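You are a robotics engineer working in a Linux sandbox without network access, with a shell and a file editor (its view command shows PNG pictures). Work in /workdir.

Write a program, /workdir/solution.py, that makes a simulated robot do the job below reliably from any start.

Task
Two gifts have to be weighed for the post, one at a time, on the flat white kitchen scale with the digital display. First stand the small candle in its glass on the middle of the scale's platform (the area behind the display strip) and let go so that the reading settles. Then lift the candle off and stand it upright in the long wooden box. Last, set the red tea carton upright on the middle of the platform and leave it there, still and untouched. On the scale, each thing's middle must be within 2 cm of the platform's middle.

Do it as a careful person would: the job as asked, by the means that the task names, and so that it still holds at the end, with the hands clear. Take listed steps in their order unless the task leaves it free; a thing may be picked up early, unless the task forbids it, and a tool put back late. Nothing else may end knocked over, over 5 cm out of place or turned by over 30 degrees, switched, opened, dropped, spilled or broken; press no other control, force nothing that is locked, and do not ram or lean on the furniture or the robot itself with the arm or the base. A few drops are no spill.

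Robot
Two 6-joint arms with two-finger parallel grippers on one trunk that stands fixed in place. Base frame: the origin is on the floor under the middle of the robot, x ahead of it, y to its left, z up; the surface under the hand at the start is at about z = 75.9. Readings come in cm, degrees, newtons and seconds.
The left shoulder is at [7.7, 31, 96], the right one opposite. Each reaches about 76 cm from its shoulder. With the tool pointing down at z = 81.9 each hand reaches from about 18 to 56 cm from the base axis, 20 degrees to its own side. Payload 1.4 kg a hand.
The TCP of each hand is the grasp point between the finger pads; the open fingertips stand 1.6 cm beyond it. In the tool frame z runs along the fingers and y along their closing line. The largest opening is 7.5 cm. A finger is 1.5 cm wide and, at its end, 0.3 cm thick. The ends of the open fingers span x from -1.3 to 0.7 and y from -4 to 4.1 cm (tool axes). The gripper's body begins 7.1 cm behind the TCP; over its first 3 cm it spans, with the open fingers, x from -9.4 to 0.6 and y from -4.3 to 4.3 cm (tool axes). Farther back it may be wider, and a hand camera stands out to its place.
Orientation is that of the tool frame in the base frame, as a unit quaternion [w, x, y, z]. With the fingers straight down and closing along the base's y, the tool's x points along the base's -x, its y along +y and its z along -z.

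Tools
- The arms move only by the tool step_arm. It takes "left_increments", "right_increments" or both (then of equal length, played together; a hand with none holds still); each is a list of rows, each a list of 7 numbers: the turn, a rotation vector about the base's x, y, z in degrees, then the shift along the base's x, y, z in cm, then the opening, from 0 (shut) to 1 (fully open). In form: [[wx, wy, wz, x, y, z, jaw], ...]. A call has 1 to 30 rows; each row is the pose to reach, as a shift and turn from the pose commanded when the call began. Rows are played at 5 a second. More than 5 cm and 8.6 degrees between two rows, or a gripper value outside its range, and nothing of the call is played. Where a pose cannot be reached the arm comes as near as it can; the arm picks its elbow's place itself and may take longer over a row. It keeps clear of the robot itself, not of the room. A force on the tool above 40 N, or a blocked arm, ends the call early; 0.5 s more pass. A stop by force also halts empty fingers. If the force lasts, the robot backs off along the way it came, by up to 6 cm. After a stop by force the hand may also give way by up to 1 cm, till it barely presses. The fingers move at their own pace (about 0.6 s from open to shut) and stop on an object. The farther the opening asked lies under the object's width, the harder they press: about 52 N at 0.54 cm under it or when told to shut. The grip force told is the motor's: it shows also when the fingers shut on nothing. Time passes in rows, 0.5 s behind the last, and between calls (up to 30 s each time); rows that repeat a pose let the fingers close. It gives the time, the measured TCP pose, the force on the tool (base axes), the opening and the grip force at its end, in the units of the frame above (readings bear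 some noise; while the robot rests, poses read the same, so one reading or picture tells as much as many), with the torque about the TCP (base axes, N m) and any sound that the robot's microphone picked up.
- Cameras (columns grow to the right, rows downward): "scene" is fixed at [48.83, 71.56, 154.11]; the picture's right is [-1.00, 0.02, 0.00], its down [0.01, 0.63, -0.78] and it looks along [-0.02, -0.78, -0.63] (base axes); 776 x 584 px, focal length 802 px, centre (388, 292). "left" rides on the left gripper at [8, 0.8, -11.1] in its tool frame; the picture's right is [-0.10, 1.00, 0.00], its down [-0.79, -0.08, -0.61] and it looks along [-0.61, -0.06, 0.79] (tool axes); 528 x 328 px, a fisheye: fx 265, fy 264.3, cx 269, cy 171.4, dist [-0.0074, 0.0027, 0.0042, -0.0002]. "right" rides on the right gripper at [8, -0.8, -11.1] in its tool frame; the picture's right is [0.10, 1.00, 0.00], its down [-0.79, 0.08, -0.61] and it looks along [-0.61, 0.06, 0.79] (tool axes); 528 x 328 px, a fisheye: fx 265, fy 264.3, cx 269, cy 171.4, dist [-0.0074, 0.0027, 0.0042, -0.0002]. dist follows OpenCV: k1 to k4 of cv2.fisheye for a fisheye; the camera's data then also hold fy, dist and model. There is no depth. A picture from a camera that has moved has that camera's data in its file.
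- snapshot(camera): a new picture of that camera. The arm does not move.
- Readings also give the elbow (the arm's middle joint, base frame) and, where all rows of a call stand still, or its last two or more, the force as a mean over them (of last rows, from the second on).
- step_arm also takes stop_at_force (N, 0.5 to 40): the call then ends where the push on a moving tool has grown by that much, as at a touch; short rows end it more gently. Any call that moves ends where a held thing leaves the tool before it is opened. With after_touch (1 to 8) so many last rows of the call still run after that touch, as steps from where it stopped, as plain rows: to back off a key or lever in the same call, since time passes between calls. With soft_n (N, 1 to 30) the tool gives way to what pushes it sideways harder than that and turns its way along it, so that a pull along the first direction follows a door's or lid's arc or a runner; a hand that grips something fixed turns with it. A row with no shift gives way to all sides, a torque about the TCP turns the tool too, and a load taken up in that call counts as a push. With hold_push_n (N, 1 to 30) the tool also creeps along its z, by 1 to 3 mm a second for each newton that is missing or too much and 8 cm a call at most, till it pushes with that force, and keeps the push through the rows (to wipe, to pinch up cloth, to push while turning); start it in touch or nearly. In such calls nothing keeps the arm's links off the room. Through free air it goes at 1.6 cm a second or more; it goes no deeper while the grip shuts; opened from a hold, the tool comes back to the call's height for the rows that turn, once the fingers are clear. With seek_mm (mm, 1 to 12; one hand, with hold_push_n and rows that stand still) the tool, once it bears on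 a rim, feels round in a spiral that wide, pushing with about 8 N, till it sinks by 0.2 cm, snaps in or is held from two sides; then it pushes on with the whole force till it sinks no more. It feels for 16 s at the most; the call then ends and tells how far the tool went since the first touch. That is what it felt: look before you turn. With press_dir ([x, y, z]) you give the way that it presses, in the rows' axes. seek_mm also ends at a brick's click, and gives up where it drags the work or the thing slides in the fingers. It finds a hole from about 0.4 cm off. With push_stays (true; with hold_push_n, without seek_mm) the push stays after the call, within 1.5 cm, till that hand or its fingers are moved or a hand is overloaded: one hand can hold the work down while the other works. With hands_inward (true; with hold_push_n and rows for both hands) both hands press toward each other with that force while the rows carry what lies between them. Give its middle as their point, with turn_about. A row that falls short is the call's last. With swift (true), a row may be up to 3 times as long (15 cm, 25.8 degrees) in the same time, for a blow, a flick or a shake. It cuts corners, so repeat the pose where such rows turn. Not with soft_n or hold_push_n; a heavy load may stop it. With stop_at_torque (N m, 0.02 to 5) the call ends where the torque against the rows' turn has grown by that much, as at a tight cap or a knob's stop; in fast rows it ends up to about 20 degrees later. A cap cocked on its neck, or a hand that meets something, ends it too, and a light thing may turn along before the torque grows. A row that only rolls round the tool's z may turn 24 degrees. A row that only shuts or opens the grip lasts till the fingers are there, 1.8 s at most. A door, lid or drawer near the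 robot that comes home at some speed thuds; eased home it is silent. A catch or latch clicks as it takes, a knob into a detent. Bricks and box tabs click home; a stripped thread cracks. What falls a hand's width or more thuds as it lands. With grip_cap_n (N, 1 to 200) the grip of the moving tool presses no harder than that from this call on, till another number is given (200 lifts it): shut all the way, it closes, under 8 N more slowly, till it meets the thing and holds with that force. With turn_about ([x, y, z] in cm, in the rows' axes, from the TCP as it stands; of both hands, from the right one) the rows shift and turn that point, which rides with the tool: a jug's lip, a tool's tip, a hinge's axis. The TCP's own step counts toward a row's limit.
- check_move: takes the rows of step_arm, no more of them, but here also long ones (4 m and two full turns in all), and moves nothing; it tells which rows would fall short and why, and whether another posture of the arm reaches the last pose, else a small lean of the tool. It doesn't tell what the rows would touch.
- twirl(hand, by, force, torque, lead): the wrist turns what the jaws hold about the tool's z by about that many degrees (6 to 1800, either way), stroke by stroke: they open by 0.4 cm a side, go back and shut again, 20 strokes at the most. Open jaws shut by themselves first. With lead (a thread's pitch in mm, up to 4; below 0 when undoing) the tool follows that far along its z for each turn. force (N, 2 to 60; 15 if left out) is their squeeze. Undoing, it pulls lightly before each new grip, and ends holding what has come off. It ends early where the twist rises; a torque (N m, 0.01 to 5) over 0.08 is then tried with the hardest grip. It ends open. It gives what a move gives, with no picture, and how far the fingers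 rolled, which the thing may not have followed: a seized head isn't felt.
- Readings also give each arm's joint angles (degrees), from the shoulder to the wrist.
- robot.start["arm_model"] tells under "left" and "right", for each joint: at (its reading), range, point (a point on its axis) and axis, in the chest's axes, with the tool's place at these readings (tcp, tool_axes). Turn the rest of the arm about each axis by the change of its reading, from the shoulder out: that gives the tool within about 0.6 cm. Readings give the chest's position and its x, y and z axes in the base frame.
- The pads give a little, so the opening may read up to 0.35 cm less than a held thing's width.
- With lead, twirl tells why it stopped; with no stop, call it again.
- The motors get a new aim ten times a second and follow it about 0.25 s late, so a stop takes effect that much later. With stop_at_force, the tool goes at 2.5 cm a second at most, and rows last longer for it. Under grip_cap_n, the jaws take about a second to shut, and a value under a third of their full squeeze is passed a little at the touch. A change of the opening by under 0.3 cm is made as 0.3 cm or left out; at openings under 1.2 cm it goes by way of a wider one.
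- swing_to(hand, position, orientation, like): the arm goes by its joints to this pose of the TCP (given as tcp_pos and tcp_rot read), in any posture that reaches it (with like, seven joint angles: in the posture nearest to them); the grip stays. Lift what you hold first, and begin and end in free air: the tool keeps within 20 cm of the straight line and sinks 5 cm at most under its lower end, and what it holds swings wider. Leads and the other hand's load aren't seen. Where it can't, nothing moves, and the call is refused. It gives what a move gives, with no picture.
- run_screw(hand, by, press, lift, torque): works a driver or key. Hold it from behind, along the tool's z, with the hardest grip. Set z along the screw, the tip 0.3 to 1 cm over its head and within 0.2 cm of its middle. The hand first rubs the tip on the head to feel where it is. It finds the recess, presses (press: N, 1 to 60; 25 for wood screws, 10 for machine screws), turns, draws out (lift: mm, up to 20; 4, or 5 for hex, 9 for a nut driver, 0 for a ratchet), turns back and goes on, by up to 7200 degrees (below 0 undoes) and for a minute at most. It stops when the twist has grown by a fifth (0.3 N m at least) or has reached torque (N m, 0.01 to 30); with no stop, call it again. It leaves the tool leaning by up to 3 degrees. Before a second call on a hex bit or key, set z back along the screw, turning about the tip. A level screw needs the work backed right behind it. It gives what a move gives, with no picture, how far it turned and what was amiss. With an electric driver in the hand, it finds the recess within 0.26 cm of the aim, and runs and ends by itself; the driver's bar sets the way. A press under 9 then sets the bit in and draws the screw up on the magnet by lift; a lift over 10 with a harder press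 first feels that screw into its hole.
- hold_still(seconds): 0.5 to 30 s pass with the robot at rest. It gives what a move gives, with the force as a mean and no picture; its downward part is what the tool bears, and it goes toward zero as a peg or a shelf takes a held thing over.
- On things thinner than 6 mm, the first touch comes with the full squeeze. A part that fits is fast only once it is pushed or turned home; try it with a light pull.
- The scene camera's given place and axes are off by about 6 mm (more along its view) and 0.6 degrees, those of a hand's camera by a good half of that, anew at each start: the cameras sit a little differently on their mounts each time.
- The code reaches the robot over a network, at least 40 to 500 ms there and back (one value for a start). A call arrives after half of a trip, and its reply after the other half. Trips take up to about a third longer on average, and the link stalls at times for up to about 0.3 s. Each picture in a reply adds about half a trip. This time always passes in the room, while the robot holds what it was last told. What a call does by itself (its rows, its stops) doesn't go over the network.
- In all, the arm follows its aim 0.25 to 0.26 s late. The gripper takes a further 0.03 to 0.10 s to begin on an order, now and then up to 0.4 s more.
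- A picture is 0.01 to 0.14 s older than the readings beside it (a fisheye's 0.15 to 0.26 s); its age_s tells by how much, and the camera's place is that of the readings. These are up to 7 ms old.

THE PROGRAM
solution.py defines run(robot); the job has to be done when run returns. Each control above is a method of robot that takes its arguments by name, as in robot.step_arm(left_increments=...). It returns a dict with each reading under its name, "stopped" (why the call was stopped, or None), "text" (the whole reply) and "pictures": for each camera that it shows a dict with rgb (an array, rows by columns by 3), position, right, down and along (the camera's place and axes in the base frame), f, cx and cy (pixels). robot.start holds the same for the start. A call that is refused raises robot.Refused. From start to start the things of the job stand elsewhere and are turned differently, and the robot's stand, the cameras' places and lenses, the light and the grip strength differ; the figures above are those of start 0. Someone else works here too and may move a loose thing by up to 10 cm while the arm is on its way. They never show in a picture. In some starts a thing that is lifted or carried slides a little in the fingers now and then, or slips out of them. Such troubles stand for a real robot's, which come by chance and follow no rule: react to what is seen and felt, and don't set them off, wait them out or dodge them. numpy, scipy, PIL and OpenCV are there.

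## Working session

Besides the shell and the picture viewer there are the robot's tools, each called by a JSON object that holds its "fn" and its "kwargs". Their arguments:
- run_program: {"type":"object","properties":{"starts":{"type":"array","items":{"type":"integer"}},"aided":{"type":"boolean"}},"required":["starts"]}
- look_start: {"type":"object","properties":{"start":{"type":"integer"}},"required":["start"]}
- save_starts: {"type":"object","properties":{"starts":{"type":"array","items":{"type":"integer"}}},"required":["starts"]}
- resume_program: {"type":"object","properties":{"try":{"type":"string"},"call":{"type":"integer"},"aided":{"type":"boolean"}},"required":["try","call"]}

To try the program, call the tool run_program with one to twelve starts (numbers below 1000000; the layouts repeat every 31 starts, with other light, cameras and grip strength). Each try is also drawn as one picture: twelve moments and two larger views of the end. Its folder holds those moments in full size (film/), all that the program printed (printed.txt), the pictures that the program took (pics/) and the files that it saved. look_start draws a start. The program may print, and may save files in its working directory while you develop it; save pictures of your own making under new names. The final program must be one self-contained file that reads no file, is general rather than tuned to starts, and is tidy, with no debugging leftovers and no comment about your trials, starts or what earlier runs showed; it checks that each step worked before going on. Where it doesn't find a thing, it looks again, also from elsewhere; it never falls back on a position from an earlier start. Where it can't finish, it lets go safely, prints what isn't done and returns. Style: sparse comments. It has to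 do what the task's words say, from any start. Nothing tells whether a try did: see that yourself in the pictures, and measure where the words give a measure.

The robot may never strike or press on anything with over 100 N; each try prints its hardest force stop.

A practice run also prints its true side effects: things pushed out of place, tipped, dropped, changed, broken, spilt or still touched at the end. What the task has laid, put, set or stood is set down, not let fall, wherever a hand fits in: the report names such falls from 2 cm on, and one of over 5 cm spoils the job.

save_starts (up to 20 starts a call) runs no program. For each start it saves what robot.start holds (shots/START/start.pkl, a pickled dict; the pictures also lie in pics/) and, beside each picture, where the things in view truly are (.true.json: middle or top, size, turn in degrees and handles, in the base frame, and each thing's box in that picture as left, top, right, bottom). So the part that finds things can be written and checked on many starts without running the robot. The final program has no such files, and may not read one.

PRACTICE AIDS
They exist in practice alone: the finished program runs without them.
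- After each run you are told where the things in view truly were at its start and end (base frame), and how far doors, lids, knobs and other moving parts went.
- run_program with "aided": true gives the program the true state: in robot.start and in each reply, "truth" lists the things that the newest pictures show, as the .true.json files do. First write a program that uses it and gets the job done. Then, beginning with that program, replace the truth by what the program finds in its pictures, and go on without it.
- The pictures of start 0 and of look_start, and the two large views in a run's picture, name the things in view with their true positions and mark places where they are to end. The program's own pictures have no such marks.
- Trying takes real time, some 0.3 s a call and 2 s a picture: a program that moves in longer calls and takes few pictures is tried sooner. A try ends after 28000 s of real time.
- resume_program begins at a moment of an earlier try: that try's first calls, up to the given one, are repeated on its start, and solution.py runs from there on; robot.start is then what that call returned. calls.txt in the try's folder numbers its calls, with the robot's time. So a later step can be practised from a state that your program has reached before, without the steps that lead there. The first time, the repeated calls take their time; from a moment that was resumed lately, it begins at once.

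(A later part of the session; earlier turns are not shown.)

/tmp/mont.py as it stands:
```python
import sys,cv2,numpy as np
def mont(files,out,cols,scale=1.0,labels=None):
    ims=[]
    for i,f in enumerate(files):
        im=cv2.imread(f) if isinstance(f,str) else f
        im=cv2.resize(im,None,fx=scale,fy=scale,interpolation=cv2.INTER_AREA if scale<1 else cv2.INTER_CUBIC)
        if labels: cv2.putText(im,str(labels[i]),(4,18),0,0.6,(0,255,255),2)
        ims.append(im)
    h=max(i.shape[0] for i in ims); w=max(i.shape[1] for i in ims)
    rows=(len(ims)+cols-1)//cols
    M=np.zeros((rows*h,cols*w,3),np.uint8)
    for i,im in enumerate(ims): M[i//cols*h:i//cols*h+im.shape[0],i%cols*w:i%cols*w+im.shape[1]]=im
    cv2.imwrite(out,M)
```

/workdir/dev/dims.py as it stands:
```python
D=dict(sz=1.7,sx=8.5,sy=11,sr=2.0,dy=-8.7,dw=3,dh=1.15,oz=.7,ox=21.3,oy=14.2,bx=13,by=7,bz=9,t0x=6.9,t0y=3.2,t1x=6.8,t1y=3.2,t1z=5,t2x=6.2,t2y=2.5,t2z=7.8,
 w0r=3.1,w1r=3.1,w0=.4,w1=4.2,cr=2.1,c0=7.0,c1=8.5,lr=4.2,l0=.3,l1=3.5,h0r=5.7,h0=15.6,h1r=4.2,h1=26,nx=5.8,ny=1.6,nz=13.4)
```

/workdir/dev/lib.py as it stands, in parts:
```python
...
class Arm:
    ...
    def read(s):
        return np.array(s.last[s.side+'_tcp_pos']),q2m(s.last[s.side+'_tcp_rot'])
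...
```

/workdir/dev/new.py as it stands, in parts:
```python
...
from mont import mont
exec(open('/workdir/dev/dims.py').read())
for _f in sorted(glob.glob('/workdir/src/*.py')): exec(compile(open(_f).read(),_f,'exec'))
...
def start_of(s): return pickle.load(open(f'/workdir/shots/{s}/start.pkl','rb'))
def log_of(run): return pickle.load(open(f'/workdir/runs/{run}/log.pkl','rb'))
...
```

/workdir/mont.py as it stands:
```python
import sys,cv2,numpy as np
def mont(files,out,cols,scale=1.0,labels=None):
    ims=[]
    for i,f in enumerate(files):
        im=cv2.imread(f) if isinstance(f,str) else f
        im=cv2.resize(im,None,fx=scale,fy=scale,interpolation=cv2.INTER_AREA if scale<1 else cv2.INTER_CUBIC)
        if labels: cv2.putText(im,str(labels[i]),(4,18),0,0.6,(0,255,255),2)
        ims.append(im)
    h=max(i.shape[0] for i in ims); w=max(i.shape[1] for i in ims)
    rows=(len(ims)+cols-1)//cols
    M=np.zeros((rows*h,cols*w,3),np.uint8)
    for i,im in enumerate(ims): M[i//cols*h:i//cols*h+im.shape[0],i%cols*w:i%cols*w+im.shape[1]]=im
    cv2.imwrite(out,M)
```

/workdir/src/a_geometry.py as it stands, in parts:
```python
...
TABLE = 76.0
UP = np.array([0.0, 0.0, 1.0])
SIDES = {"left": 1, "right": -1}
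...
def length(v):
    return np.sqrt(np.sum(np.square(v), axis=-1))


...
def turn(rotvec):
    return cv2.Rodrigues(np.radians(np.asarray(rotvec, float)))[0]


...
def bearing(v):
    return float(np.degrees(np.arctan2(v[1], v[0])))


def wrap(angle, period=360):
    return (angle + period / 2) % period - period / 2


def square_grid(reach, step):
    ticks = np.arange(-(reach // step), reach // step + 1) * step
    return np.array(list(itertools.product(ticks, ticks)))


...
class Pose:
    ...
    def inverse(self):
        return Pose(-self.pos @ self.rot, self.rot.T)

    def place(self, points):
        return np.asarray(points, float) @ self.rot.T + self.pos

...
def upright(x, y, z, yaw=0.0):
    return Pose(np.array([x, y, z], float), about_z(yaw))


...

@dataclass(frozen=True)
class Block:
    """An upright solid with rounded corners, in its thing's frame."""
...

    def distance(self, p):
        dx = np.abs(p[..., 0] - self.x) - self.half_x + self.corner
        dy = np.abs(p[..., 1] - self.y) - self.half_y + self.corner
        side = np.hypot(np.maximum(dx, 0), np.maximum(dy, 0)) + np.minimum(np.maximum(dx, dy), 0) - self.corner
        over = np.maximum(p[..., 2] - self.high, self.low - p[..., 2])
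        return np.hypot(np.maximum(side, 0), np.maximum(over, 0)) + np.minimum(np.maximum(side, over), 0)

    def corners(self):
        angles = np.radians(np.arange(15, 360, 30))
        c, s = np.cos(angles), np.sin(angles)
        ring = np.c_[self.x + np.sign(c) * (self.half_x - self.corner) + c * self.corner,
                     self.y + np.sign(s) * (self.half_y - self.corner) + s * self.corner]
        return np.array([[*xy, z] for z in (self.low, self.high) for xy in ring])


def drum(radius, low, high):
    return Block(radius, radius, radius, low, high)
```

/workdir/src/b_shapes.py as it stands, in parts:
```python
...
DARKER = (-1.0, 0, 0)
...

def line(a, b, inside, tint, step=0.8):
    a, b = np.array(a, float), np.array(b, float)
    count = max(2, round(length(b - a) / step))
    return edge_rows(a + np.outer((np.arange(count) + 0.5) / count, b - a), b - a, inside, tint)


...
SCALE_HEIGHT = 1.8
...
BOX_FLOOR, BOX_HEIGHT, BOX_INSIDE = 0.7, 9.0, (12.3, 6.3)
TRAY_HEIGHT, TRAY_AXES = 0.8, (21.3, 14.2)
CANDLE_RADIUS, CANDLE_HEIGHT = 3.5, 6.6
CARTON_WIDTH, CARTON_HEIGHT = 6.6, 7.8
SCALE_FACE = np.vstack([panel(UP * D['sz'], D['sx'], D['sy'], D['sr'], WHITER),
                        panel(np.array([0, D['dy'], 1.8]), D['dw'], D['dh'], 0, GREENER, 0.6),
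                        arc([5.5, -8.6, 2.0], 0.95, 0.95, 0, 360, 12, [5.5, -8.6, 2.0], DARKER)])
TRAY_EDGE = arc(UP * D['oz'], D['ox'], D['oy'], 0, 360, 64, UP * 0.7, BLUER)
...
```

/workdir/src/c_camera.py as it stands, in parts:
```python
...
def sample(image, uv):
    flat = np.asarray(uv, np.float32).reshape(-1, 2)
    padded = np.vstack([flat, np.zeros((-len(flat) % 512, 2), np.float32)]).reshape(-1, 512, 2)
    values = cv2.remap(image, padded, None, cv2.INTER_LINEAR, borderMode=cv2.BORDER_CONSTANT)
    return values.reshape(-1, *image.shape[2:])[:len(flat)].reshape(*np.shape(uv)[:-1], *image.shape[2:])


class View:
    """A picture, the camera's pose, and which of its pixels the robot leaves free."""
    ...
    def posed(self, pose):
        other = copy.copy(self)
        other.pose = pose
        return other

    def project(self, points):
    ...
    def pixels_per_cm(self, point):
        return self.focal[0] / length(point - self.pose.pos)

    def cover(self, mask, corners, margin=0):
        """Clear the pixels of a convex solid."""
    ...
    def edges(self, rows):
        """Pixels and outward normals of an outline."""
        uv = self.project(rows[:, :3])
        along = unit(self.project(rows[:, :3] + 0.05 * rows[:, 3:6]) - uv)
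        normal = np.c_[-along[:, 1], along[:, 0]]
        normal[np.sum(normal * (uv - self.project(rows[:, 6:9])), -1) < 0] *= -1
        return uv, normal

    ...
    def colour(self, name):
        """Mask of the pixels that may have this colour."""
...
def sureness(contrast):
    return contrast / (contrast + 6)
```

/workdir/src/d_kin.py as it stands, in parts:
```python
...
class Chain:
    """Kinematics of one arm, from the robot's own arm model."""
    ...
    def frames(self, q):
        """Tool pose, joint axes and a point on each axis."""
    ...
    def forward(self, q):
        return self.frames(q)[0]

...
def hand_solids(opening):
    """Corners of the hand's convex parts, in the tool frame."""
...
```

View /tmp/v/a.png

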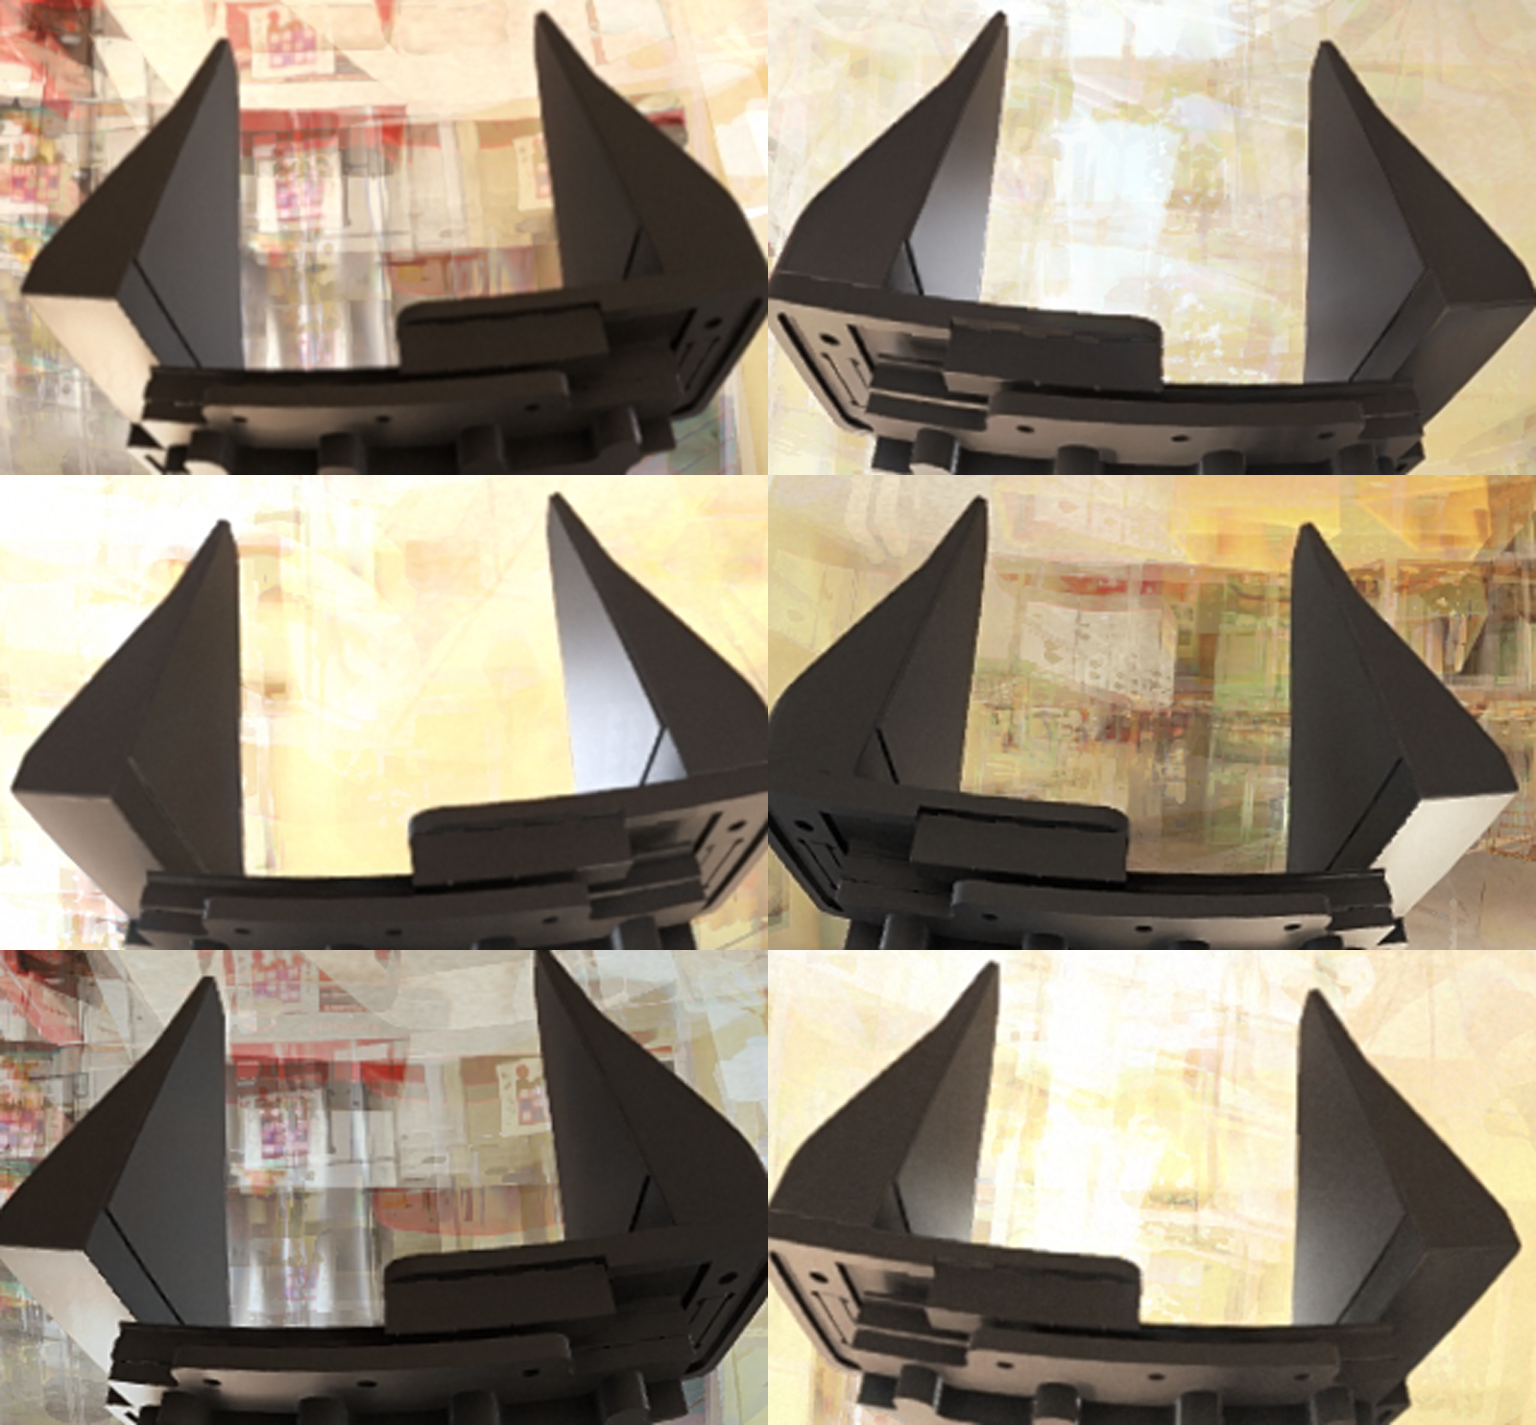

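```bash
cd /workdir && cat > src/e_world.py <<'E'
# ---------------------------------------------------------------- where everything is

SCENE_SPREAD = (0.5, 0.5, 0.5, 0.6, 0.6, 0.6)
MOUNT_SPREAD = (0.35, 0.35, 0.35, 0.35, 0.35, 0.35)
OFFSET_SPREAD = np.array([0.7, 2.2, 2.2, 2.2, 2.2, 2.2])
PLAY_SPREAD = np.array([0.1, 0.15, 0.2, 0.3, 0.3, 0.3])
STANDING_SPREAD = np.array([0.01, 0.01, 4, 0.8, 0.8, 0.03])
HELD_SPREAD = np.array([1, 5, 1, 0.4, 0.05, 0.4])
LINK_CORNERS = 4.5 * np.array(list(itertools.product((-1, 1), repeat=3)))
MOVED_AT_MOST = 13


def nudged(pose, change):
    return Pose(pose.pos + change[3:], turn(change[:3]) @ pose.rot)


class Belief:
    """Jointly Gaussian errors, six to a name."""

    def __init__(self, names):
        self.slots = {name: np.arange(6 * i, 6 * i + 6) for i, name in enumerate(names)}
        self.mean = np.zeros(6 * len(names))
        self.cov = np.zeros((len(self.mean),) * 2)

    def loosen(self, name, spread, keep=1.0):
        i = self.slots[name]
        self.mean[i] *= keep
        self.cov[i] *= keep
        self.cov[:, i] *= keep
        self.cov[i, i] += np.square(spread)

    def reset(self, name, spread):
        self.loosen(name, spread, keep=0)

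    def twists(self, pose_at, x, names):
        """How a pose turns and how its point at the origin shifts with each error."""
        here = pose_at(x)
        twists = np.zeros((6, len(x)))
        for i in np.concatenate([self.slots[name] for name in names]):
            there = pose_at(x + 1e-3 * (np.arange(len(x)) == i))
            spin = (there.rot @ here.rot.T)[[2, 0, 1], [1, 2, 0]]
            twists[:, i] = 1e3 * np.r_[spin, there.pos - here.pos - np.cross(spin, here.pos)]
        return twists


@dataclass
class Trace:
    """A thing's outline as one picture should show it."""
    name: str
    rows: np.ndarray
    share: float
    twists: np.ndarray


class World:
    """The things' poses and the errors of cameras and joints, all estimated from pictures."""

    def __init__(self, arms):
        self.arms = arms
        self.things = {}
        self.holder = {}
        self.posture = {side: arm.q for side, arm in arms.items()}
        self.belief = Belief(["scene", *KINDS, *(name + " misfit" for name in (*KINDS, "fingers")),
                              *(side + part for side in arms for part in (" offsets", " play", " mount"))])
        self.belief.reset("scene", SCENE_SPREAD)
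        for side in arms:
            self.belief.reset(side + " offsets", OFFSET_SPREAD)
            self.belief.reset(side + " play", PLAY_SPREAD)
            self.belief.reset(side + " mount", MOUNT_SPREAD)

    def error(self, name, x=None):
        return (self.belief.mean if x is None else x)[self.belief.slots[name]]

    def joint_error(self, side, x=None):
        return self.error(side + " offsets", x) + self.error(side + " play", x)

    def tool(self, side, x=None):
        arm = self.arms[side]
        return arm.chain.forward(arm.q + self.joint_error(side, x))

    def pose(self, name, x=None):
        pose = nudged(self.things[name], self.error(name, x))
        return self.tool(self.holder[name], x) @ pose if name in self.holder else pose

    def camera(self, view, x=None):
        if view.name == "scene":
            return nudged(view.given, self.error("scene", x))
        arm = self.arms[view.name]
        mount = arm.chain.forward(arm.q).inverse() @ view.given
        return self.tool(view.name, x) @ nudged(mount, self.error(view.name + " mount", x))

    def stand(self, name, pose, spread=STANDING_SPREAD):
        self.holder.pop(name, None)
        self.things[name] = upright(*pose.pos[:2], self.ground(name, pose.pos[:2]), bearing(pose.rot[:, 0]))
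        self.belief.reset(name, spread)

    def attach(self, name, side):
        self.things[name] = self.tool(side).inverse() @ self.pose(name)
        self.holder[name] = side
        self.belief.reset(name, HELD_SPREAD)

    def ground(self, name, xy):
        """Height of what the named thing would stand on there."""
        height = np.full(np.shape(xy)[:-1], TABLE)
        for support, (half_x, half_y), power, top in SUPPORTS:
            if support in self.things and name not in ("tray", "scale", "box"):
                pose = self.pose(support)
                local = np.abs((xy - pose.pos[:2]) @ pose.rot[:2, :2]) / (half_x, half_y)
                height = np.where(np.sum(local ** power, -1) < 1, TABLE + top, height)
        return height

    def solids(self, without=()):
        return [(pose, block) for name in self.things if name not in without
                for pose in [self.pose(name)] for block in KINDS[name].blocks]

    # ------------------------------------------------------------ fitting outlines

    def prepare(self, view):
        """Account for the arms' motion since the last picture, and mask them out of this one."""
        for side, arm in self.arms.items():
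            keep = np.exp(-length(arm.q - self.posture[side]) / 60)
            self.belief.loosen(side + " play", PLAY_SPREAD * np.sqrt(1 - keep ** 2), keep)
            self.posture[side] = arm.q
        view.pose = self.camera(view)
        view.in_frame = view.free.copy()
        for side, arm in self.arms.items():
            tool, _, joints = arm.chain.frames(arm.q + self.joint_error(side))
            for corners in hand_solids(arm.opening)[:-3 if side == view.name else None]:
                view.cover(view.free, tool.place(corners), margin=5)
            if side != view.name:
                for a, b in zip(joints, joints[1:5]):
                    view.cover(view.free, np.vstack([a + LINK_CORNERS, b + LINK_CORNERS]))

    def unhidden(self, view, name, points):
        """Which points have a free line of sight to the camera."""
        free = sample(view.free, view.project(points)) > 0
        for pose, block in self.solids(without=[name]):
            if block.high > 2:
                free &= ~block.crossed(pose.local(points), pose.local(view.pose.pos))
        return free

    def outlined(self, view, name, x):
        pose = self.tool(view.name, x) if name == "fingers" else self.pose(name, x)
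        return nudged(pose, self.error(name + " misfit", x))

    def trace(self, view, name, x):
        view = view.posed(self.camera(view, x))
        pose = self.outlined(view, name, x)
        causes = ["scene"] if view.name == "scene" else [view.name + part for part in (" offsets", " play", " mount")]
        twists = -self.belief.twists(lambda y: self.camera(view, y), x, causes)
        carrier = view.name if name == "fingers" else self.holder.get(name)
        causes = [name + " misfit"] + [name] * (name != "fingers")
        causes += [carrier + " offsets", carrier + " play"] if carrier else []
        twists += self.belief.twists(lambda y: self.outlined(view, name, y), x, causes)
        if name == "fingers":
            return Trace(name, finger_outline(self.arms[view.name].opening), 1.0, twists)
        rows = KINDS[name].outline(pose.local(view.pose.pos))
        shown = self.unhidden(view, name, pose.place(rows[:, :3]))
        return Trace(name, rows[shown], shown.sum() / max(len(rows), 1), twists)

    def projected(self, view, trace, x):
        """Pixels and normals of a trace, and the pixels' slopes against the errors."""
        view = view.posed(self.camera(view, x))
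        rows = placed_rows(self.outlined(view, trace.name, x), trace.rows)
        slopes = view.slopes(rows[:, :3])
        slopes = np.concatenate([np.cross(rows[:, None, :3], slopes), slopes], -1) @ trace.twists
        return (*view.edges(rows), slopes)

    def traces(self, view, names, x):
        return [trace for name in names for trace in [self.trace(view, name, x)] if len(trace.rows) >= 6]

    def rough_fit(self, view, traces):
        """Grid search along the ways in which the outlines are least certain, three at a time."""
        x = self.belief.mean.copy()
        values, vectors = np.linalg.eigh(self.belief.cov)
        root = vectors * np.sqrt(np.maximum(values, 0))
        tint = np.vstack([trace.rows[:, 9:] for trace in traces])
        modes = None
        for first, span in ((0, 2.8), (3, 2.8), (0, 0.7), (6, 2.8)):
            uv, normal, slopes = map(np.concatenate, zip(*(self.projected(view, t, x) for t in traces)))
            if modes is None:
                modes = root @ np.linalg.svd(slopes.reshape(-1, len(x)) @ root, full_matrices=False)[2].T
            ways = modes[:, first:first + 3]
            shifts = slopes @ ways
            reach = span * np.percentile(length(shifts.transpose(0, 2, 1)), 90, axis=0)
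            if reach.max() < 4:
                continue
            blur = max(2.0, reach.max() / 14)
            steps = np.array(list(itertools.product(*(np.linspace(-span, span, 2 * n + 1) if n else [0]
                                                      for n in (reach / blur / 1.6).round().astype(int)))))
            contrast = view.contrast(uv + np.einsum("nij,kj->kni", shifts, steps), normal, tint, blur)
            x += ways @ steps[np.argmax(sureness(contrast).sum(1) - 0.4 * np.sum(steps ** 2, 1))]
        return x

    def fine_fit(self, view, traces, x):
        """Pull the outlines onto the edges nearby; gives the errors and their covariance."""
        mean, cov = self.belief.mean, self.belief.cov
        for reach in (8, 6, 5, 4, 3, 2.5, 2):
            info, pull = np.zeros_like(cov), np.zeros_like(mean)
            for trace in traces:
                uv, normal, slopes = self.projected(view, trace, x)
                slopes = np.einsum("ni,nij->nj", normal, slopes)
                offsets = np.linspace(-reach, reach, 33)
                contrast = view.contrast(uv + offsets[:, None, None] * normal, normal, trace.rows[:, 9:], reach / 4)
                best = np.argmax(sureness(contrast) * np.exp(-0.5 * (offsets[:, None] / reach) ** 2), 0)
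                for _ in range(4):
                    near = np.clip(best + np.c_[[-1, 0, 1]], 0, 32)
                    best = np.take_along_axis(near, np.take_along_axis(contrast, near, 0).argmax(0)[None], 0)[0]
                weight = sureness(contrast[best, np.arange(len(best))]) ** 2 * (np.abs(best - 16) < 16)
                weight /= 1.5 * (1 + (3 * offsets[best] / reach) ** 2)
                info += slopes.T @ (slopes * weight[:, None])
                pull += slopes.T @ (weight * offsets[best])
            after = np.linalg.solve(np.eye(len(x)) + cov @ info, cov)
            x = mean + after @ (pull + info @ (x - mean))
        return x, (after + after.T) / 2

    def match(self, view, trace, x):
        """How well the picture bears out a trace, from 0 to 1."""
        uv, normal, _ = self.projected(view, trace, x)
        nearby = uv + np.linspace(-1.5, 1.5, 5)[:, None, None] * normal
        return float(sureness(view.contrast(nearby, normal, trace.rows[:, 9:], 1.4)).max(0).mean())

    def attempt(self, view, names):
        """Fit the named things without changing the belief."""
        for name in names:
            self.belief.reset(name + " misfit", np.repeat([4, 1], 3) * KINDS.get(name, FINGERS).misfit)
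        x, cov = self.belief.mean, self.belief.cov
        traces = self.traces(view, names, x)
        if traces:
            x = self.rough_fit(view, traces)
            traces = self.traces(view, names, x)
        if traces:
            x, cov = self.fine_fit(view, traces, x)
        return x, cov, {trace.name: (self.match(view, trace, x), trace.share) for trace in traces}

    def fit(self, view, names):
        """Learn from the things that the picture bears out; gives each one's match and share in view."""
        report = {}
        while names:
            x, cov, found = self.attempt(view, names)
            report.update(found)
            names = [name for name in found if found[name][0] >= KINDS.get(name, FINGERS).least_fit]
            if names and len(names) == len(found):
                self.belief.mean, self.belief.cov = x, cov
                view.pose = self.camera(view)
                break
        return report

    # ------------------------------------------------------------ searching

    def scan(self, view, name, spots, yaws, blur_cm):
        """Scores of upright poses at spots that lie close together: (score, x, y, yaw) each."""
        feet = np.c_[spots, self.ground(name, spots)]
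        middle = feet.mean(0)
        blur = blur_cm * view.pixels_per_cm(middle)
        scores = []
        for yaw in yaws:
            pose = upright(*middle, yaw)
            rows = KINDS[name].outline(pose.local(view.pose.pos))
            rows = placed_rows(pose, rows[::1 + len(rows) // 70])
            uv = view.project(rows[:, :3] + (feet - middle)[:, None])
            free = sample(view.free, uv) > 0
            sure = sureness(view.contrast(uv, view.edges(rows)[1], rows[:, 9:], blur))
            score = np.sum(sure * free, 1) / (0.7 * free.sum(1) + 0.3 * len(rows) + 1e-6)
            scores.append(np.c_[score, spots, np.full(len(spots), yaw)])
        return np.vstack(scores)

    def candidates(self, view, name, centre, reach):
        """The likeliest poses of a thing within reach of a point, best first."""
        kind = KINDS[name]
        step = 1.5 if kind.period else 0.8
        spots = centre + square_grid(reach, step)
        spots = spots[length(spots - centre) <= reach]
        marks = np.c_[spots, self.ground(name, spots)] + kind.colour_at
        likely = sample(view.in_frame, view.project(marks)) > 0
        if kind.colour:
            patch = marks[:, None] + np.vstack([np.eye(3), -np.eye(3)]) * kind.colour_spread
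            likely &= sample(view.colour(kind.colour), view.project(patch)).mean(1) > 0.3
        for other in self.things:
            if other != name and other not in self.holder and not may_overlap(name, other):
                local = self.pose(other).local(marks * [1, 1, 0] + UP * (TABLE + 1))
                likely &= KINDS[other].blocks[-1].beside(local) > kind.blocks[-1].least_half() - 1.5
        spots = spots[likely]
        if not len(spots):
            return []
        tiles = np.unique(spots // 14, axis=0, return_inverse=True)[1].ravel()
        yaws = np.arange(0, kind.period or 1, 10)
        scores = np.vstack([self.scan(view, name, spots[tiles == t], yaws, step / 2) for t in range(tiles.max() + 1)])
        found = []
        while len(scores) and len(found) < 8:
            best = scores[np.argmax(scores[:, 0])]
            scores = scores[(length(scores[:, 1:3] - best[1:3]) > 2 * step)
                            | (np.abs(wrap(scores[:, 3] - best[3], kind.period or 360)) > 25)]
            for share in (0.4, 0.15):
                yaws = best[3] + 10 * share * np.arange(-2, 3) if kind.period else [0]
                finer = self.scan(view, name, best[1:3] + square_grid(3, 1) * step * share, yaws, step * share * 0.8)
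                best = finer[np.argmax(finer[:, 0])]
            found.append(best)
        return sorted(found, key=lambda row: -row[0])
E
python3 - <<'E'
import re
p='/workdir/src/a_geometry.py'; s=open(p).read()
a=s.index('    def distance(self, p):'); b=s.index('    def corners(self):')
s=s[:a]+'''    def least_half(self):
        return min(self.half_x, self.half_y)

    def beside(self, p):
        """Level distance from the block's sides, below 0 inside them."""
        dx = np.abs(p[..., 0] - self.x) - self.half_x + self.corner
        dy = np.abs(p[..., 1] - self.y) - self.half_y + self.corner
        return np.hypot(np.maximum(dx, 0), np.maximum(dy, 0)) + np.minimum(np.maximum(dx, dy), 0) - self.corner

    def distance(self, p):
        side, over = self.beside(p), np.maximum(p[..., 2] - self.high, self.low - p[..., 2])
        return np.hypot(np.maximum(side, 0), np.maximum(over, 0)) + np.minimum(np.maximum(side, over), 0)

    def crossed(self, points, eye):
        """Whether the line from each point to the eye passes through the block."""
        middle = np.array([self.x, self.y, (self.low + self.high) / 2])
        half = np.array([self.half_x, self.half_y, (self.high - self.low) / 2])
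        ray = eye - points + 1e-9
        a, b = (middle - half - points) / ray, (middle + half - points) / ray
        enter, leave = np.maximum(np.minimum(a, b).max(1), 0), np.minimum(np.maximum(a, b).min(1), 1)
        within = enter[:, None] + np.outer(leave - enter, np.linspace(0, 1, 7))
        return (enter < leave) & (self.beside(points[:, None] + within[..., None] * ray[:, None]).min(1) < 0.01)


'''+s[s.index('def drum('):]
open(p,'w').write(s)

p='/workdir/src/b_shapes.py'; s=open(p).read()
s=s.replace('''def line(a, b''','''def placed_rows(pose, rows):
    return np.c_[pose.place(rows[:, :3]), rows[:, 3:6] @ pose.rot.T, pose.place(rows[:, 6:9]), rows[:, 9:]]


def line(a, b''')
s=s[:s.index('@dataclass(frozen=True)\nclass Kind')]+'''def finger_outline(opening):
    """The fingers as their own camera sees them: each pad's far edge and each back's outer edge."""
    pad = [(D['f0'], 0, 1.5), (D['f1'], 0, 0.3), (D['f2'], 0, -1), (D['f3'], 0, -2.5)]
    back = [(0.65, D['g0'], 1.5), (0.65, D['g1'], 0.3), (0.65, D['g2'], -1), (0.65, D['g3'], -2.2), (0.65, D['g4'], -3.4)]
    parts = []
    for sign in (-1, 1):
        for edge in (pad, back):
            points = (np.array(edge) + [0, opening / 2, 0]) * [1, sign, 1]
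            parts += [line(a, b, [0.65, sign * opening / 2, a[2] - 1], DARKER, 0.3) for a, b in zip(points, points[1:])]
    return np.vstack(parts)


@dataclass(frozen=True)
class Kind:
    outline: object
    blocks: tuple
    period: int = 0
    least_fit: float = 0.4
    misfit: float = 0.06
    colour: str = ""
    colour_at: tuple = (0, 0, 0)
    colour_spread: tuple = (1.5, 1.5, 1.5)


BOX_WALLS = tuple(Block(13, 0.35, 0, 0, BOX_HEIGHT, y=y) for y in (-6.65, 6.65)) + \\
    tuple(Block(0.35, 7, 0, 0, BOX_HEIGHT, x=x) for x in (-12.65, 12.65))
FINGERS = Kind(finger_outline, (), least_fit=0.6, misfit=0.02)
SHAKER = Kind(shaker_outline, (drum(2.4, 0, 8.5),), 0, 0.5, 0.15, "black", (0, 0, 7.9), (1, 1, 0.3))
KINDS = {
    "scale": Kind(lambda eye: SCALE_FACE, (Block(8.5, 11, 2, 0, SCALE_HEIGHT),), 360, 0.35, 0.06,
                  "white", (0, 0, SCALE_HEIGHT), (5, 5, 0)),
    "box": Kind(box_outline, BOX_WALLS + (Block(13, 7, 0, 0, BOX_FLOOR),), 180, 0.35, 0.08, "wood", (0, 0, 5), (4, 4, 3)),
    "carton": Kind(carton_outline, (Block(7, 3.3, 0, 0, CARTON_HEIGHT),), 180, 0.35, 0.08, "red", (0, 0, 3), (3, 3, 2)),
    "tray": Kind(lambda eye: TRAY_EDGE, (Block(*TRAY_AXES, 14, 0, TRAY_HEIGHT),), 180, 0.3, 0.1),
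    "candle": Kind(candle_outline, (drum(CANDLE_RADIUS, 0, CANDLE_HEIGHT),), 0, 0.3, 0.05, "wax", (0, 0, 2.5)),
    "shaker": SHAKER,
    "second shaker": SHAKER,
    "lamp": Kind(lamp_outline, (drum(5.8, 15.5, 26), drum(0.6, 0, 16), drum(4.2, 0, 2.5)), 0, 0.35, 0.25),
    "napkins": Kind(napkins_outline, (Block(6, 1.7, 0.7, 0, 13.9), Block(5, 2.4, 0, 0, 10)), 180, 0.3, 0.25),
}
SUPPORTS = (("tray", TRAY_AXES, 2, TRAY_HEIGHT), ("scale", (8.5, 11), 20, SCALE_HEIGHT), ("box", BOX_INSIDE, 20, BOX_FLOOR))


def may_overlap(one, other):
    """Whether one of two things may stand on the other."""
    flat = {one, other} & {"tray", "scale", "box"}
    gifts = {one, other} & {"candle", "carton"}
    return len(flat) == 1 and ("tray" in flat or bool(gifts))


'''
open(p,'w').write(s)
s=open('/workdir/dev/dims.py').read().rstrip().rstrip(')')
open('/workdir/dev/dims.py','w').write(s+",\n f0=-.6,f1=-2,f2=-3.4,f3=-5.2,g0=.33,g1=.7,g2=1.15,g3=1.65,g4=2.3)\n")
E
cat >> dev/new.py <<'E'
class FakeArm:
    def __init__(s,start,side): s.side=side; s.chain=Chain(start,side); s.update(start)
    def update(s,r):
        k=s.side
        if k+'_tcp_pos' in r:
            s.q=s.chain.inverse(Pose(np.array(r[k+'_tcp_pos']),Rotation.from_quat(np.roll(r[k+'_tcp_rot'],-1)).as_matrix()))[0]; s.opening=r[k+'_grip_width']
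def fake_world(start): return World({k:FakeArm(start,k) for k in SIDES})
def put_truth(w,T,spread=None):
    for n in KINDS:
        if n in T: w.stand(n,upright(T[n][0],T[n][1],0,T[n][2]),STANDING_SPREAD if spread is None else spread)
def draw(w,view,names=None,S=1.5,x=None,mask=True):
    x=w.belief.mean if x is None else x
    im=view.rgb[...,::-1].copy()
    if mask:
        c,_=cv2.findContours(view.free,cv2.RETR_LIST,cv2.CHAIN_APPROX_NONE); cv2.drawContours(im,c,-1,(255,0,255),1)
    im=cv2.resize(im,None,fx=S,fy=S,interpolation=cv2.INTER_CUBIC)
    for t in w.traces(view,names or list(w.things),x):
        for u in (w.projected(view,t,x)[0]+.5)*S-.5: cv2.circle(im,tuple(np.clip(np.round(u*8),-999,99999).astype(int).tolist()),10,(255,0,0),-1,cv2.LINE_AA,3)
    return im
def views_of(run):
    L=log_of(run); w=fake_world(L[0][1])
    for tag,r in L:
        for a in w.arms.values(): a.update(r)
        for cam,p in r.get('pictures',{}).items():
            if tag!='start': yield w,View(cam,p),r
def fmt(rep): return ' '.join(f'{n[:6]}:{m:.2f}/{s:.1f}' for n,(m,s) in rep.items())
E
cat > /tmp/f2.py <<'E'
exec(open('/workdir/dev/new.py').read())
ims=[]
for s in range(6):
    st=start_of(s); w=fake_world(st)
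    for k in SIDES:
        v=View(k,st['pictures'][k]); w.prepare(v); t=time.time(); rep=w.fit(v,['fingers']); print(s,k,fmt(rep),w.error(k+' mount'),time.time()-t)
        ims.append(draw(w,v,['fingers'],S=1.5)[180:,100:700])
mont(ims,'/tmp/v/a.png',3)
E
python3 /tmp/f2.py
```

```text
0 left finger:0.82/1.0 [ 0.03  0.12 -0.03  0.39  0.05  0.71] 0.10228848457336426
0 right finger:0.80/1.0 [ 0.07  0.14  0.12  0.32 -0.35  0.97] 0.06387209892272949
1 left finger:0.74/1.0 [ 0.02  0.18  0.02  0.17 -0.18  1.36] 0.06840181350708008
1 right finger:0.84/1.0 [-0.11  0.16  0.08  0.33 -0.05  1.15] 0.06503677368164062
2 left finger:0.83/1.0 [ 0.04  0.15 -0.05  0.04 -0.02  1.51] 0.06376934051513672
2 right finger:0.76/1.0 [-0.    0.16  0.12  0.52 -0.5   0.92] 0.06360602378845215
3 left finger:0.83/1.0 [ 0.07  0.12 -0.02  0.15 -0.13  1.04] 0.06639957427978516
3 right finger:0.77/1.0 [-0.06  0.01  0.07 -0.24  0.07  0.98] 0.06351470947265625
4 left finger:0.77/1.0 [-0.16  0.07  0.05 -0.24  0.06  1.19] 0.06994247436523438
4 right finger:0.73/1.0 [ 0.05  0.09  0.04  0.25 -0.2   0.87] 0.07259631156921387
5 left finger:0.76/1.0 [ 0.01  0.13 -0.03 -0.08 -0.02  1.23] 0.06957507133483887
5 right finger:0.83/1.0 [-0.02  0.12  0.08  0.34 -0.27  0.96] 0.0690908432006836
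```

View /tmp/v/a.png

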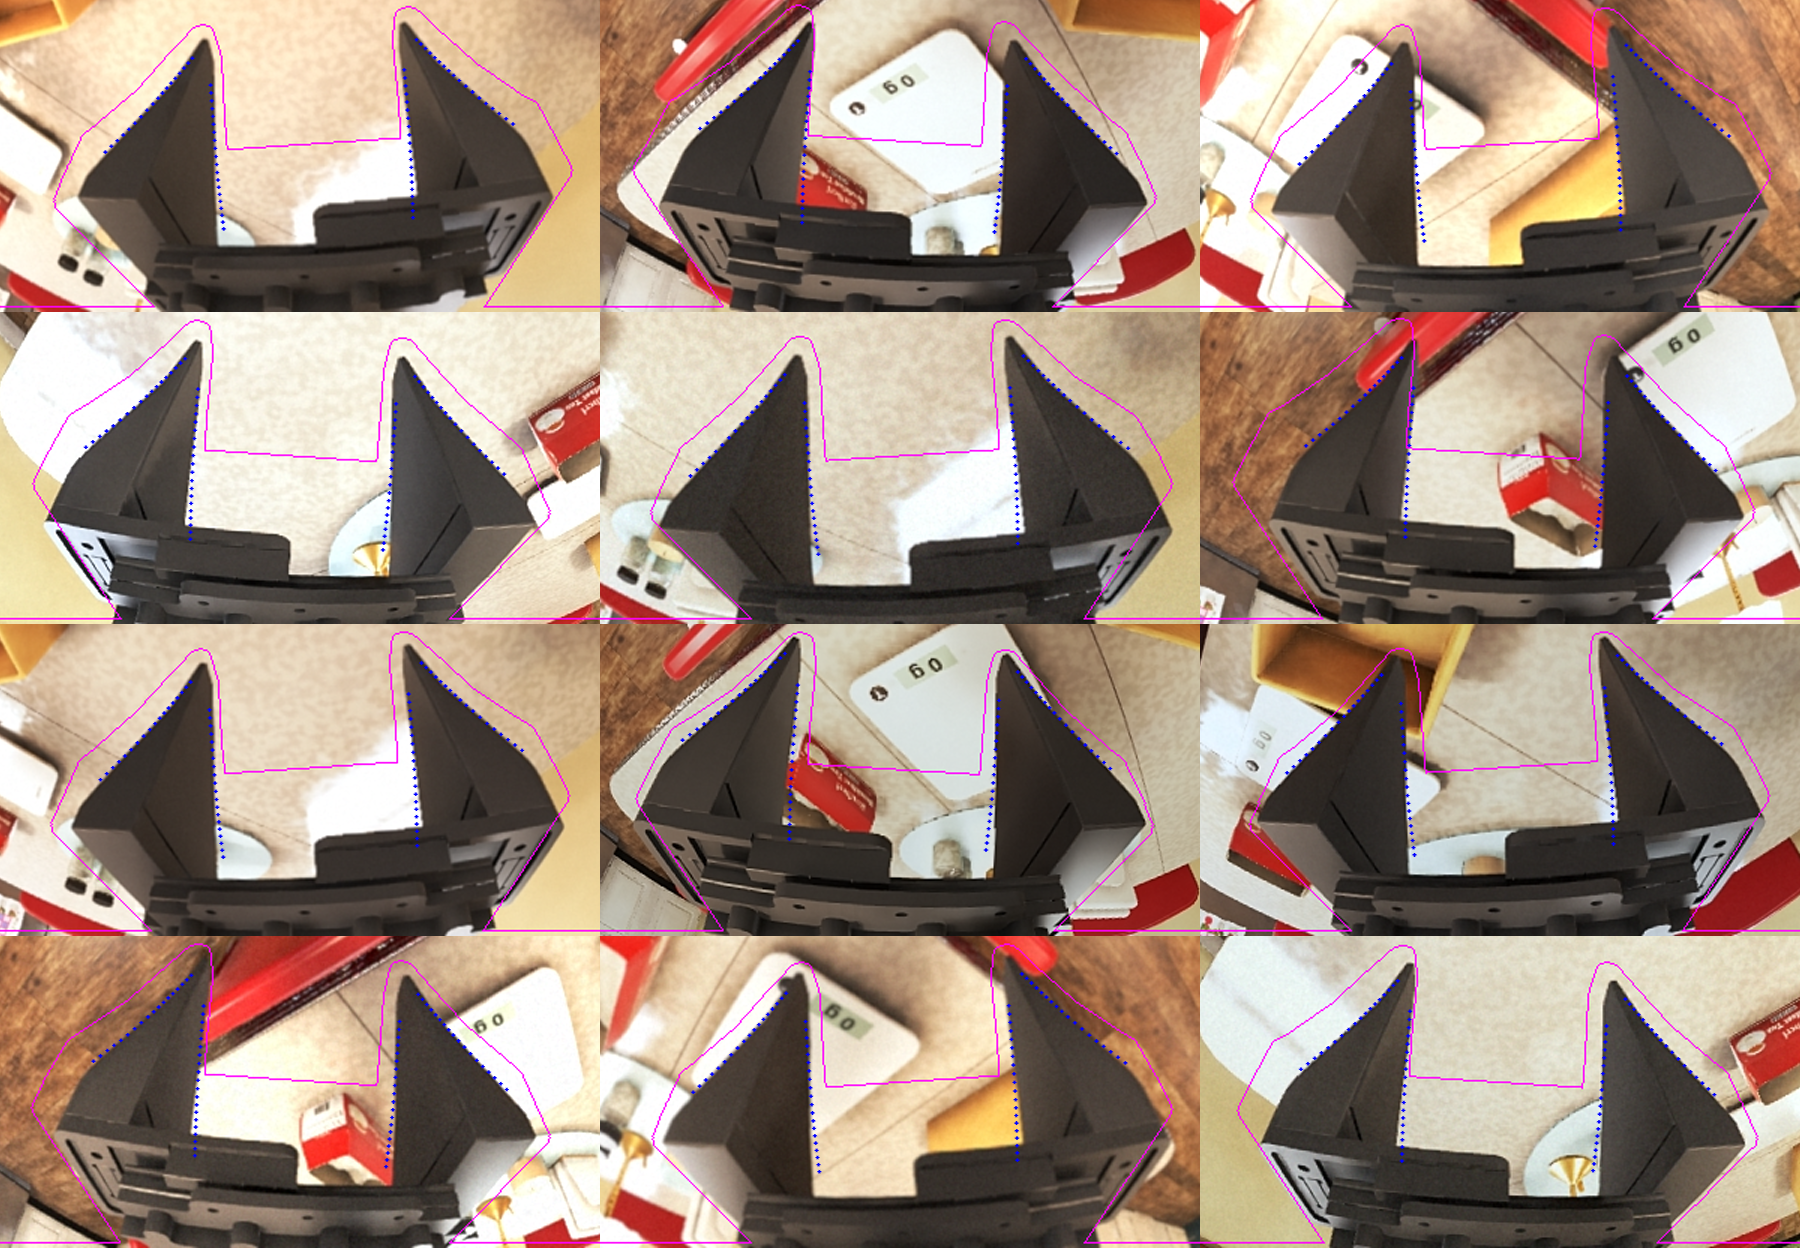

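```bash
cd /workdir && python3 - <<'E'
p='/workdir/src/b_shapes.py'; s=open(p).read()
s=s.replace("""    pad = [(D['f0'], 0, 1.5), (D['f1'], 0, 0.3), (D['f2'], 0, -1), (D['f3'], 0, -2.5)]
    back = [(0.65, D['g0'], 1.5), (0.65, D['g1'], 0.3), (0.65, D['g2'], -1), (0.65, D['g3'], -2.2), (0.65, D['g4'], -3.4)]
""","""    pad = [(-0.5, D['f0'], 1.6), (-2.3, D['f1'], 0), (-4.2, D['f2'], -1.7)]
    back = [(0.65, D['g0'], D['gz']), (0.65, D['g1'], 0.3), (0.65, D['g2'], -1), (0.65, D['g3'], -2.4), (0.65, D['g4'], -3.8)]
    tip = [(0.65, D['g0'] - 0.3, D['gz']), back[0]]
""").replace("for edge in (pad, back):","for edge in (pad, back, tip):")
open(p,'w').write(s)
s=open('/workdir/dev/dims.py').read()
s=s[:s.index('f0=')]+"f0=.2,f1=.2,f2=.2,gz=1.6,g0=.5,g1=.9,g2=1.4,g3=2,g4=2.6)\n"
open('/workdir/dev/dims.py','w').write(s)
E
cat >> dev/new.py <<'E'
def rebuild():
    exec(compile(open('/workdir/src/b_shapes.py').read(),'b','exec'),globals())
def dim_tables(keys):
    out={}
    for k in keys:
        D[k]+=.001; rebuild(); out[k]=(dict(D),SCALE_FACE.copy(),TRAY_EDGE.copy()); D[k]-=.001
    rebuild(); return out
def dim_normal(w,v,names,keys,tabs,reach=2.5):
    global D,SCALE_FACE,TRAY_EDGE
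    x,cov=w.belief.mean,w.belief.cov; H=np.zeros((len(keys),)*2); g=np.zeros(len(keys)); C=np.zeros((len(keys),len(x))); base=(D,SCALE_FACE,TRAY_EDGE)
    for t in w.traces(v,names,x):
        pose=w.outlined(v,t.name,x); cam=v.posed(w.camera(v,x))
        f=lambda: finger_outline(w.arms[v.name].opening) if t.name=='fingers' else KINDS[t.name].outline(pose.local(cam.pose.pos))
        R0=f(); idx=np.array([np.abs(R0[:,:6]-r[:6]).sum(1).argmin() for r in t.rows])
        uv,n,sl=w.projected(v,t,x); sl=np.einsum('ni,nij->nj',n,sl); J=np.zeros((len(uv),len(keys)))
        for i,k in enumerate(keys):
            D,SCALE_FACE,TRAY_EDGE=tabs[k]; R=f()
            if R.shape==R0.shape: J[:,i]=((cam.project(pose.place(R[idx,:3]))-uv)*n).sum(1)/.001
        D,SCALE_FACE,TRAY_EDGE=base; J[np.abs(J)>300]=0
        o=np.linspace(-reach,reach,33); c=v.contrast(uv+o[:,None,None]*n,n,t.rows[:,9:],1); b=c.argmax(0)
        wt=sureness(c.max(0))**2*(np.abs(b-16)<16)/1.5/(1+(3*o[b]/reach)**2)
        H+=J.T@(J*wt[:,None]); g+=J.T@(wt*o[b]); C+=J.T@(sl*wt[:,None])
    return H-C@cov@C.T,g
def save_dims(): open('/workdir/dev/dims.py','w').write('D=dict('+','.join(f'{k}={v:.3f}' for k,v in D.items())+')\n')
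E
cat > /tmp/f3.py <<'E'
exec(open('/workdir/dev/new.py').read())
keys='f0 f1 f2 gz g0 g1 g2 g3 g4'.split()
S=[start_of(s) for s in range(40)]
for it in range(5):
    tabs=dim_tables(keys); H=np.eye(len(keys))*4; g=0; M=[]; F=[]
    for st in S:
        w=fake_world(st)
        for k in SIDES:
            v=View(k,st['pictures'][k]); w.prepare(v); rep=w.fit(v,['fingers']); F.append(rep['fingers'][0])
            if F[-1]>=.6:
                h,b=dim_normal(w,v,['fingers'],keys,tabs); H+=h; g+=b; M.append(w.error(k+' mount').copy())
    d=np.linalg.solve(H,g)
    for k,e in zip(keys,d): D[k]+=e
    M=np.array(M); print(len(M),np.percentile(F,[5,50]),M[0::2].mean(0),M[1::2].mean(0),M.std(0),np.array([D[k] for k in keys]))
save_dims()
ims=[]
for st in S[:6]:
    w=fake_world(st)
    for k in SIDES:
        v=View(k,st['pictures'][k]); w.prepare(v); w.fit(v,['fingers']); ims.append(draw(w,v,['fingers'],S=1.5,mask=False)[180:,100:700])
mont(ims,'/tmp/v/a.png',3)
E
python3 /tmp/f3.py
```

```text
80 [0.7  0.79] [ 0.02  0.07 -0.02  0.54  0.06  0.44] [-0.09  0.05  0.06  0.57 -0.07  0.36] [0.1  0.06 0.08 0.33 0.22 0.29] [0.08 0.19 0.36 1.96 0.83 1.1  1.58 2.18 2.76]
80 [0.72 0.81] [ 0.11  0.23 -0.08  0.63  0.06  0.56] [-0.18  0.21  0.12  0.67 -0.07  0.46] [0.18 0.07 0.13 0.34 0.22 0.34] [0.21 0.35 0.53 1.69 0.95 1.15 1.59 2.18 2.77]
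80 [0.71 0.8 ] [ 0.09  0.15 -0.06  0.87  0.1  -0.04] [-0.16  0.13  0.1   0.9  -0.1  -0.14] [0.16 0.06 0.12 0.35 0.24 0.35] [0.13 0.27 0.46 2.1  0.92 1.23 1.75 2.35 2.92]
80 [0.72 0.81] [ 0.14  0.17 -0.1   0.84  0.08  0.4 ] [-0.21  0.15  0.14  0.88 -0.09  0.3 ] [0.2  0.07 0.15 0.35 0.23 0.34] [0.22 0.36 0.55 2.01 1.02 1.3  1.8  2.39 2.97]
80 [0.72 0.8 ] [ 0.13  0.17 -0.09  1.    0.1   0.06] [-0.2   0.15  0.13  1.04 -0.11 -0.04] [0.19 0.07 0.15 0.35 0.25 0.35] [0.18 0.33 0.52 2.3  1.02 1.39 1.95 2.53 3.11]
```

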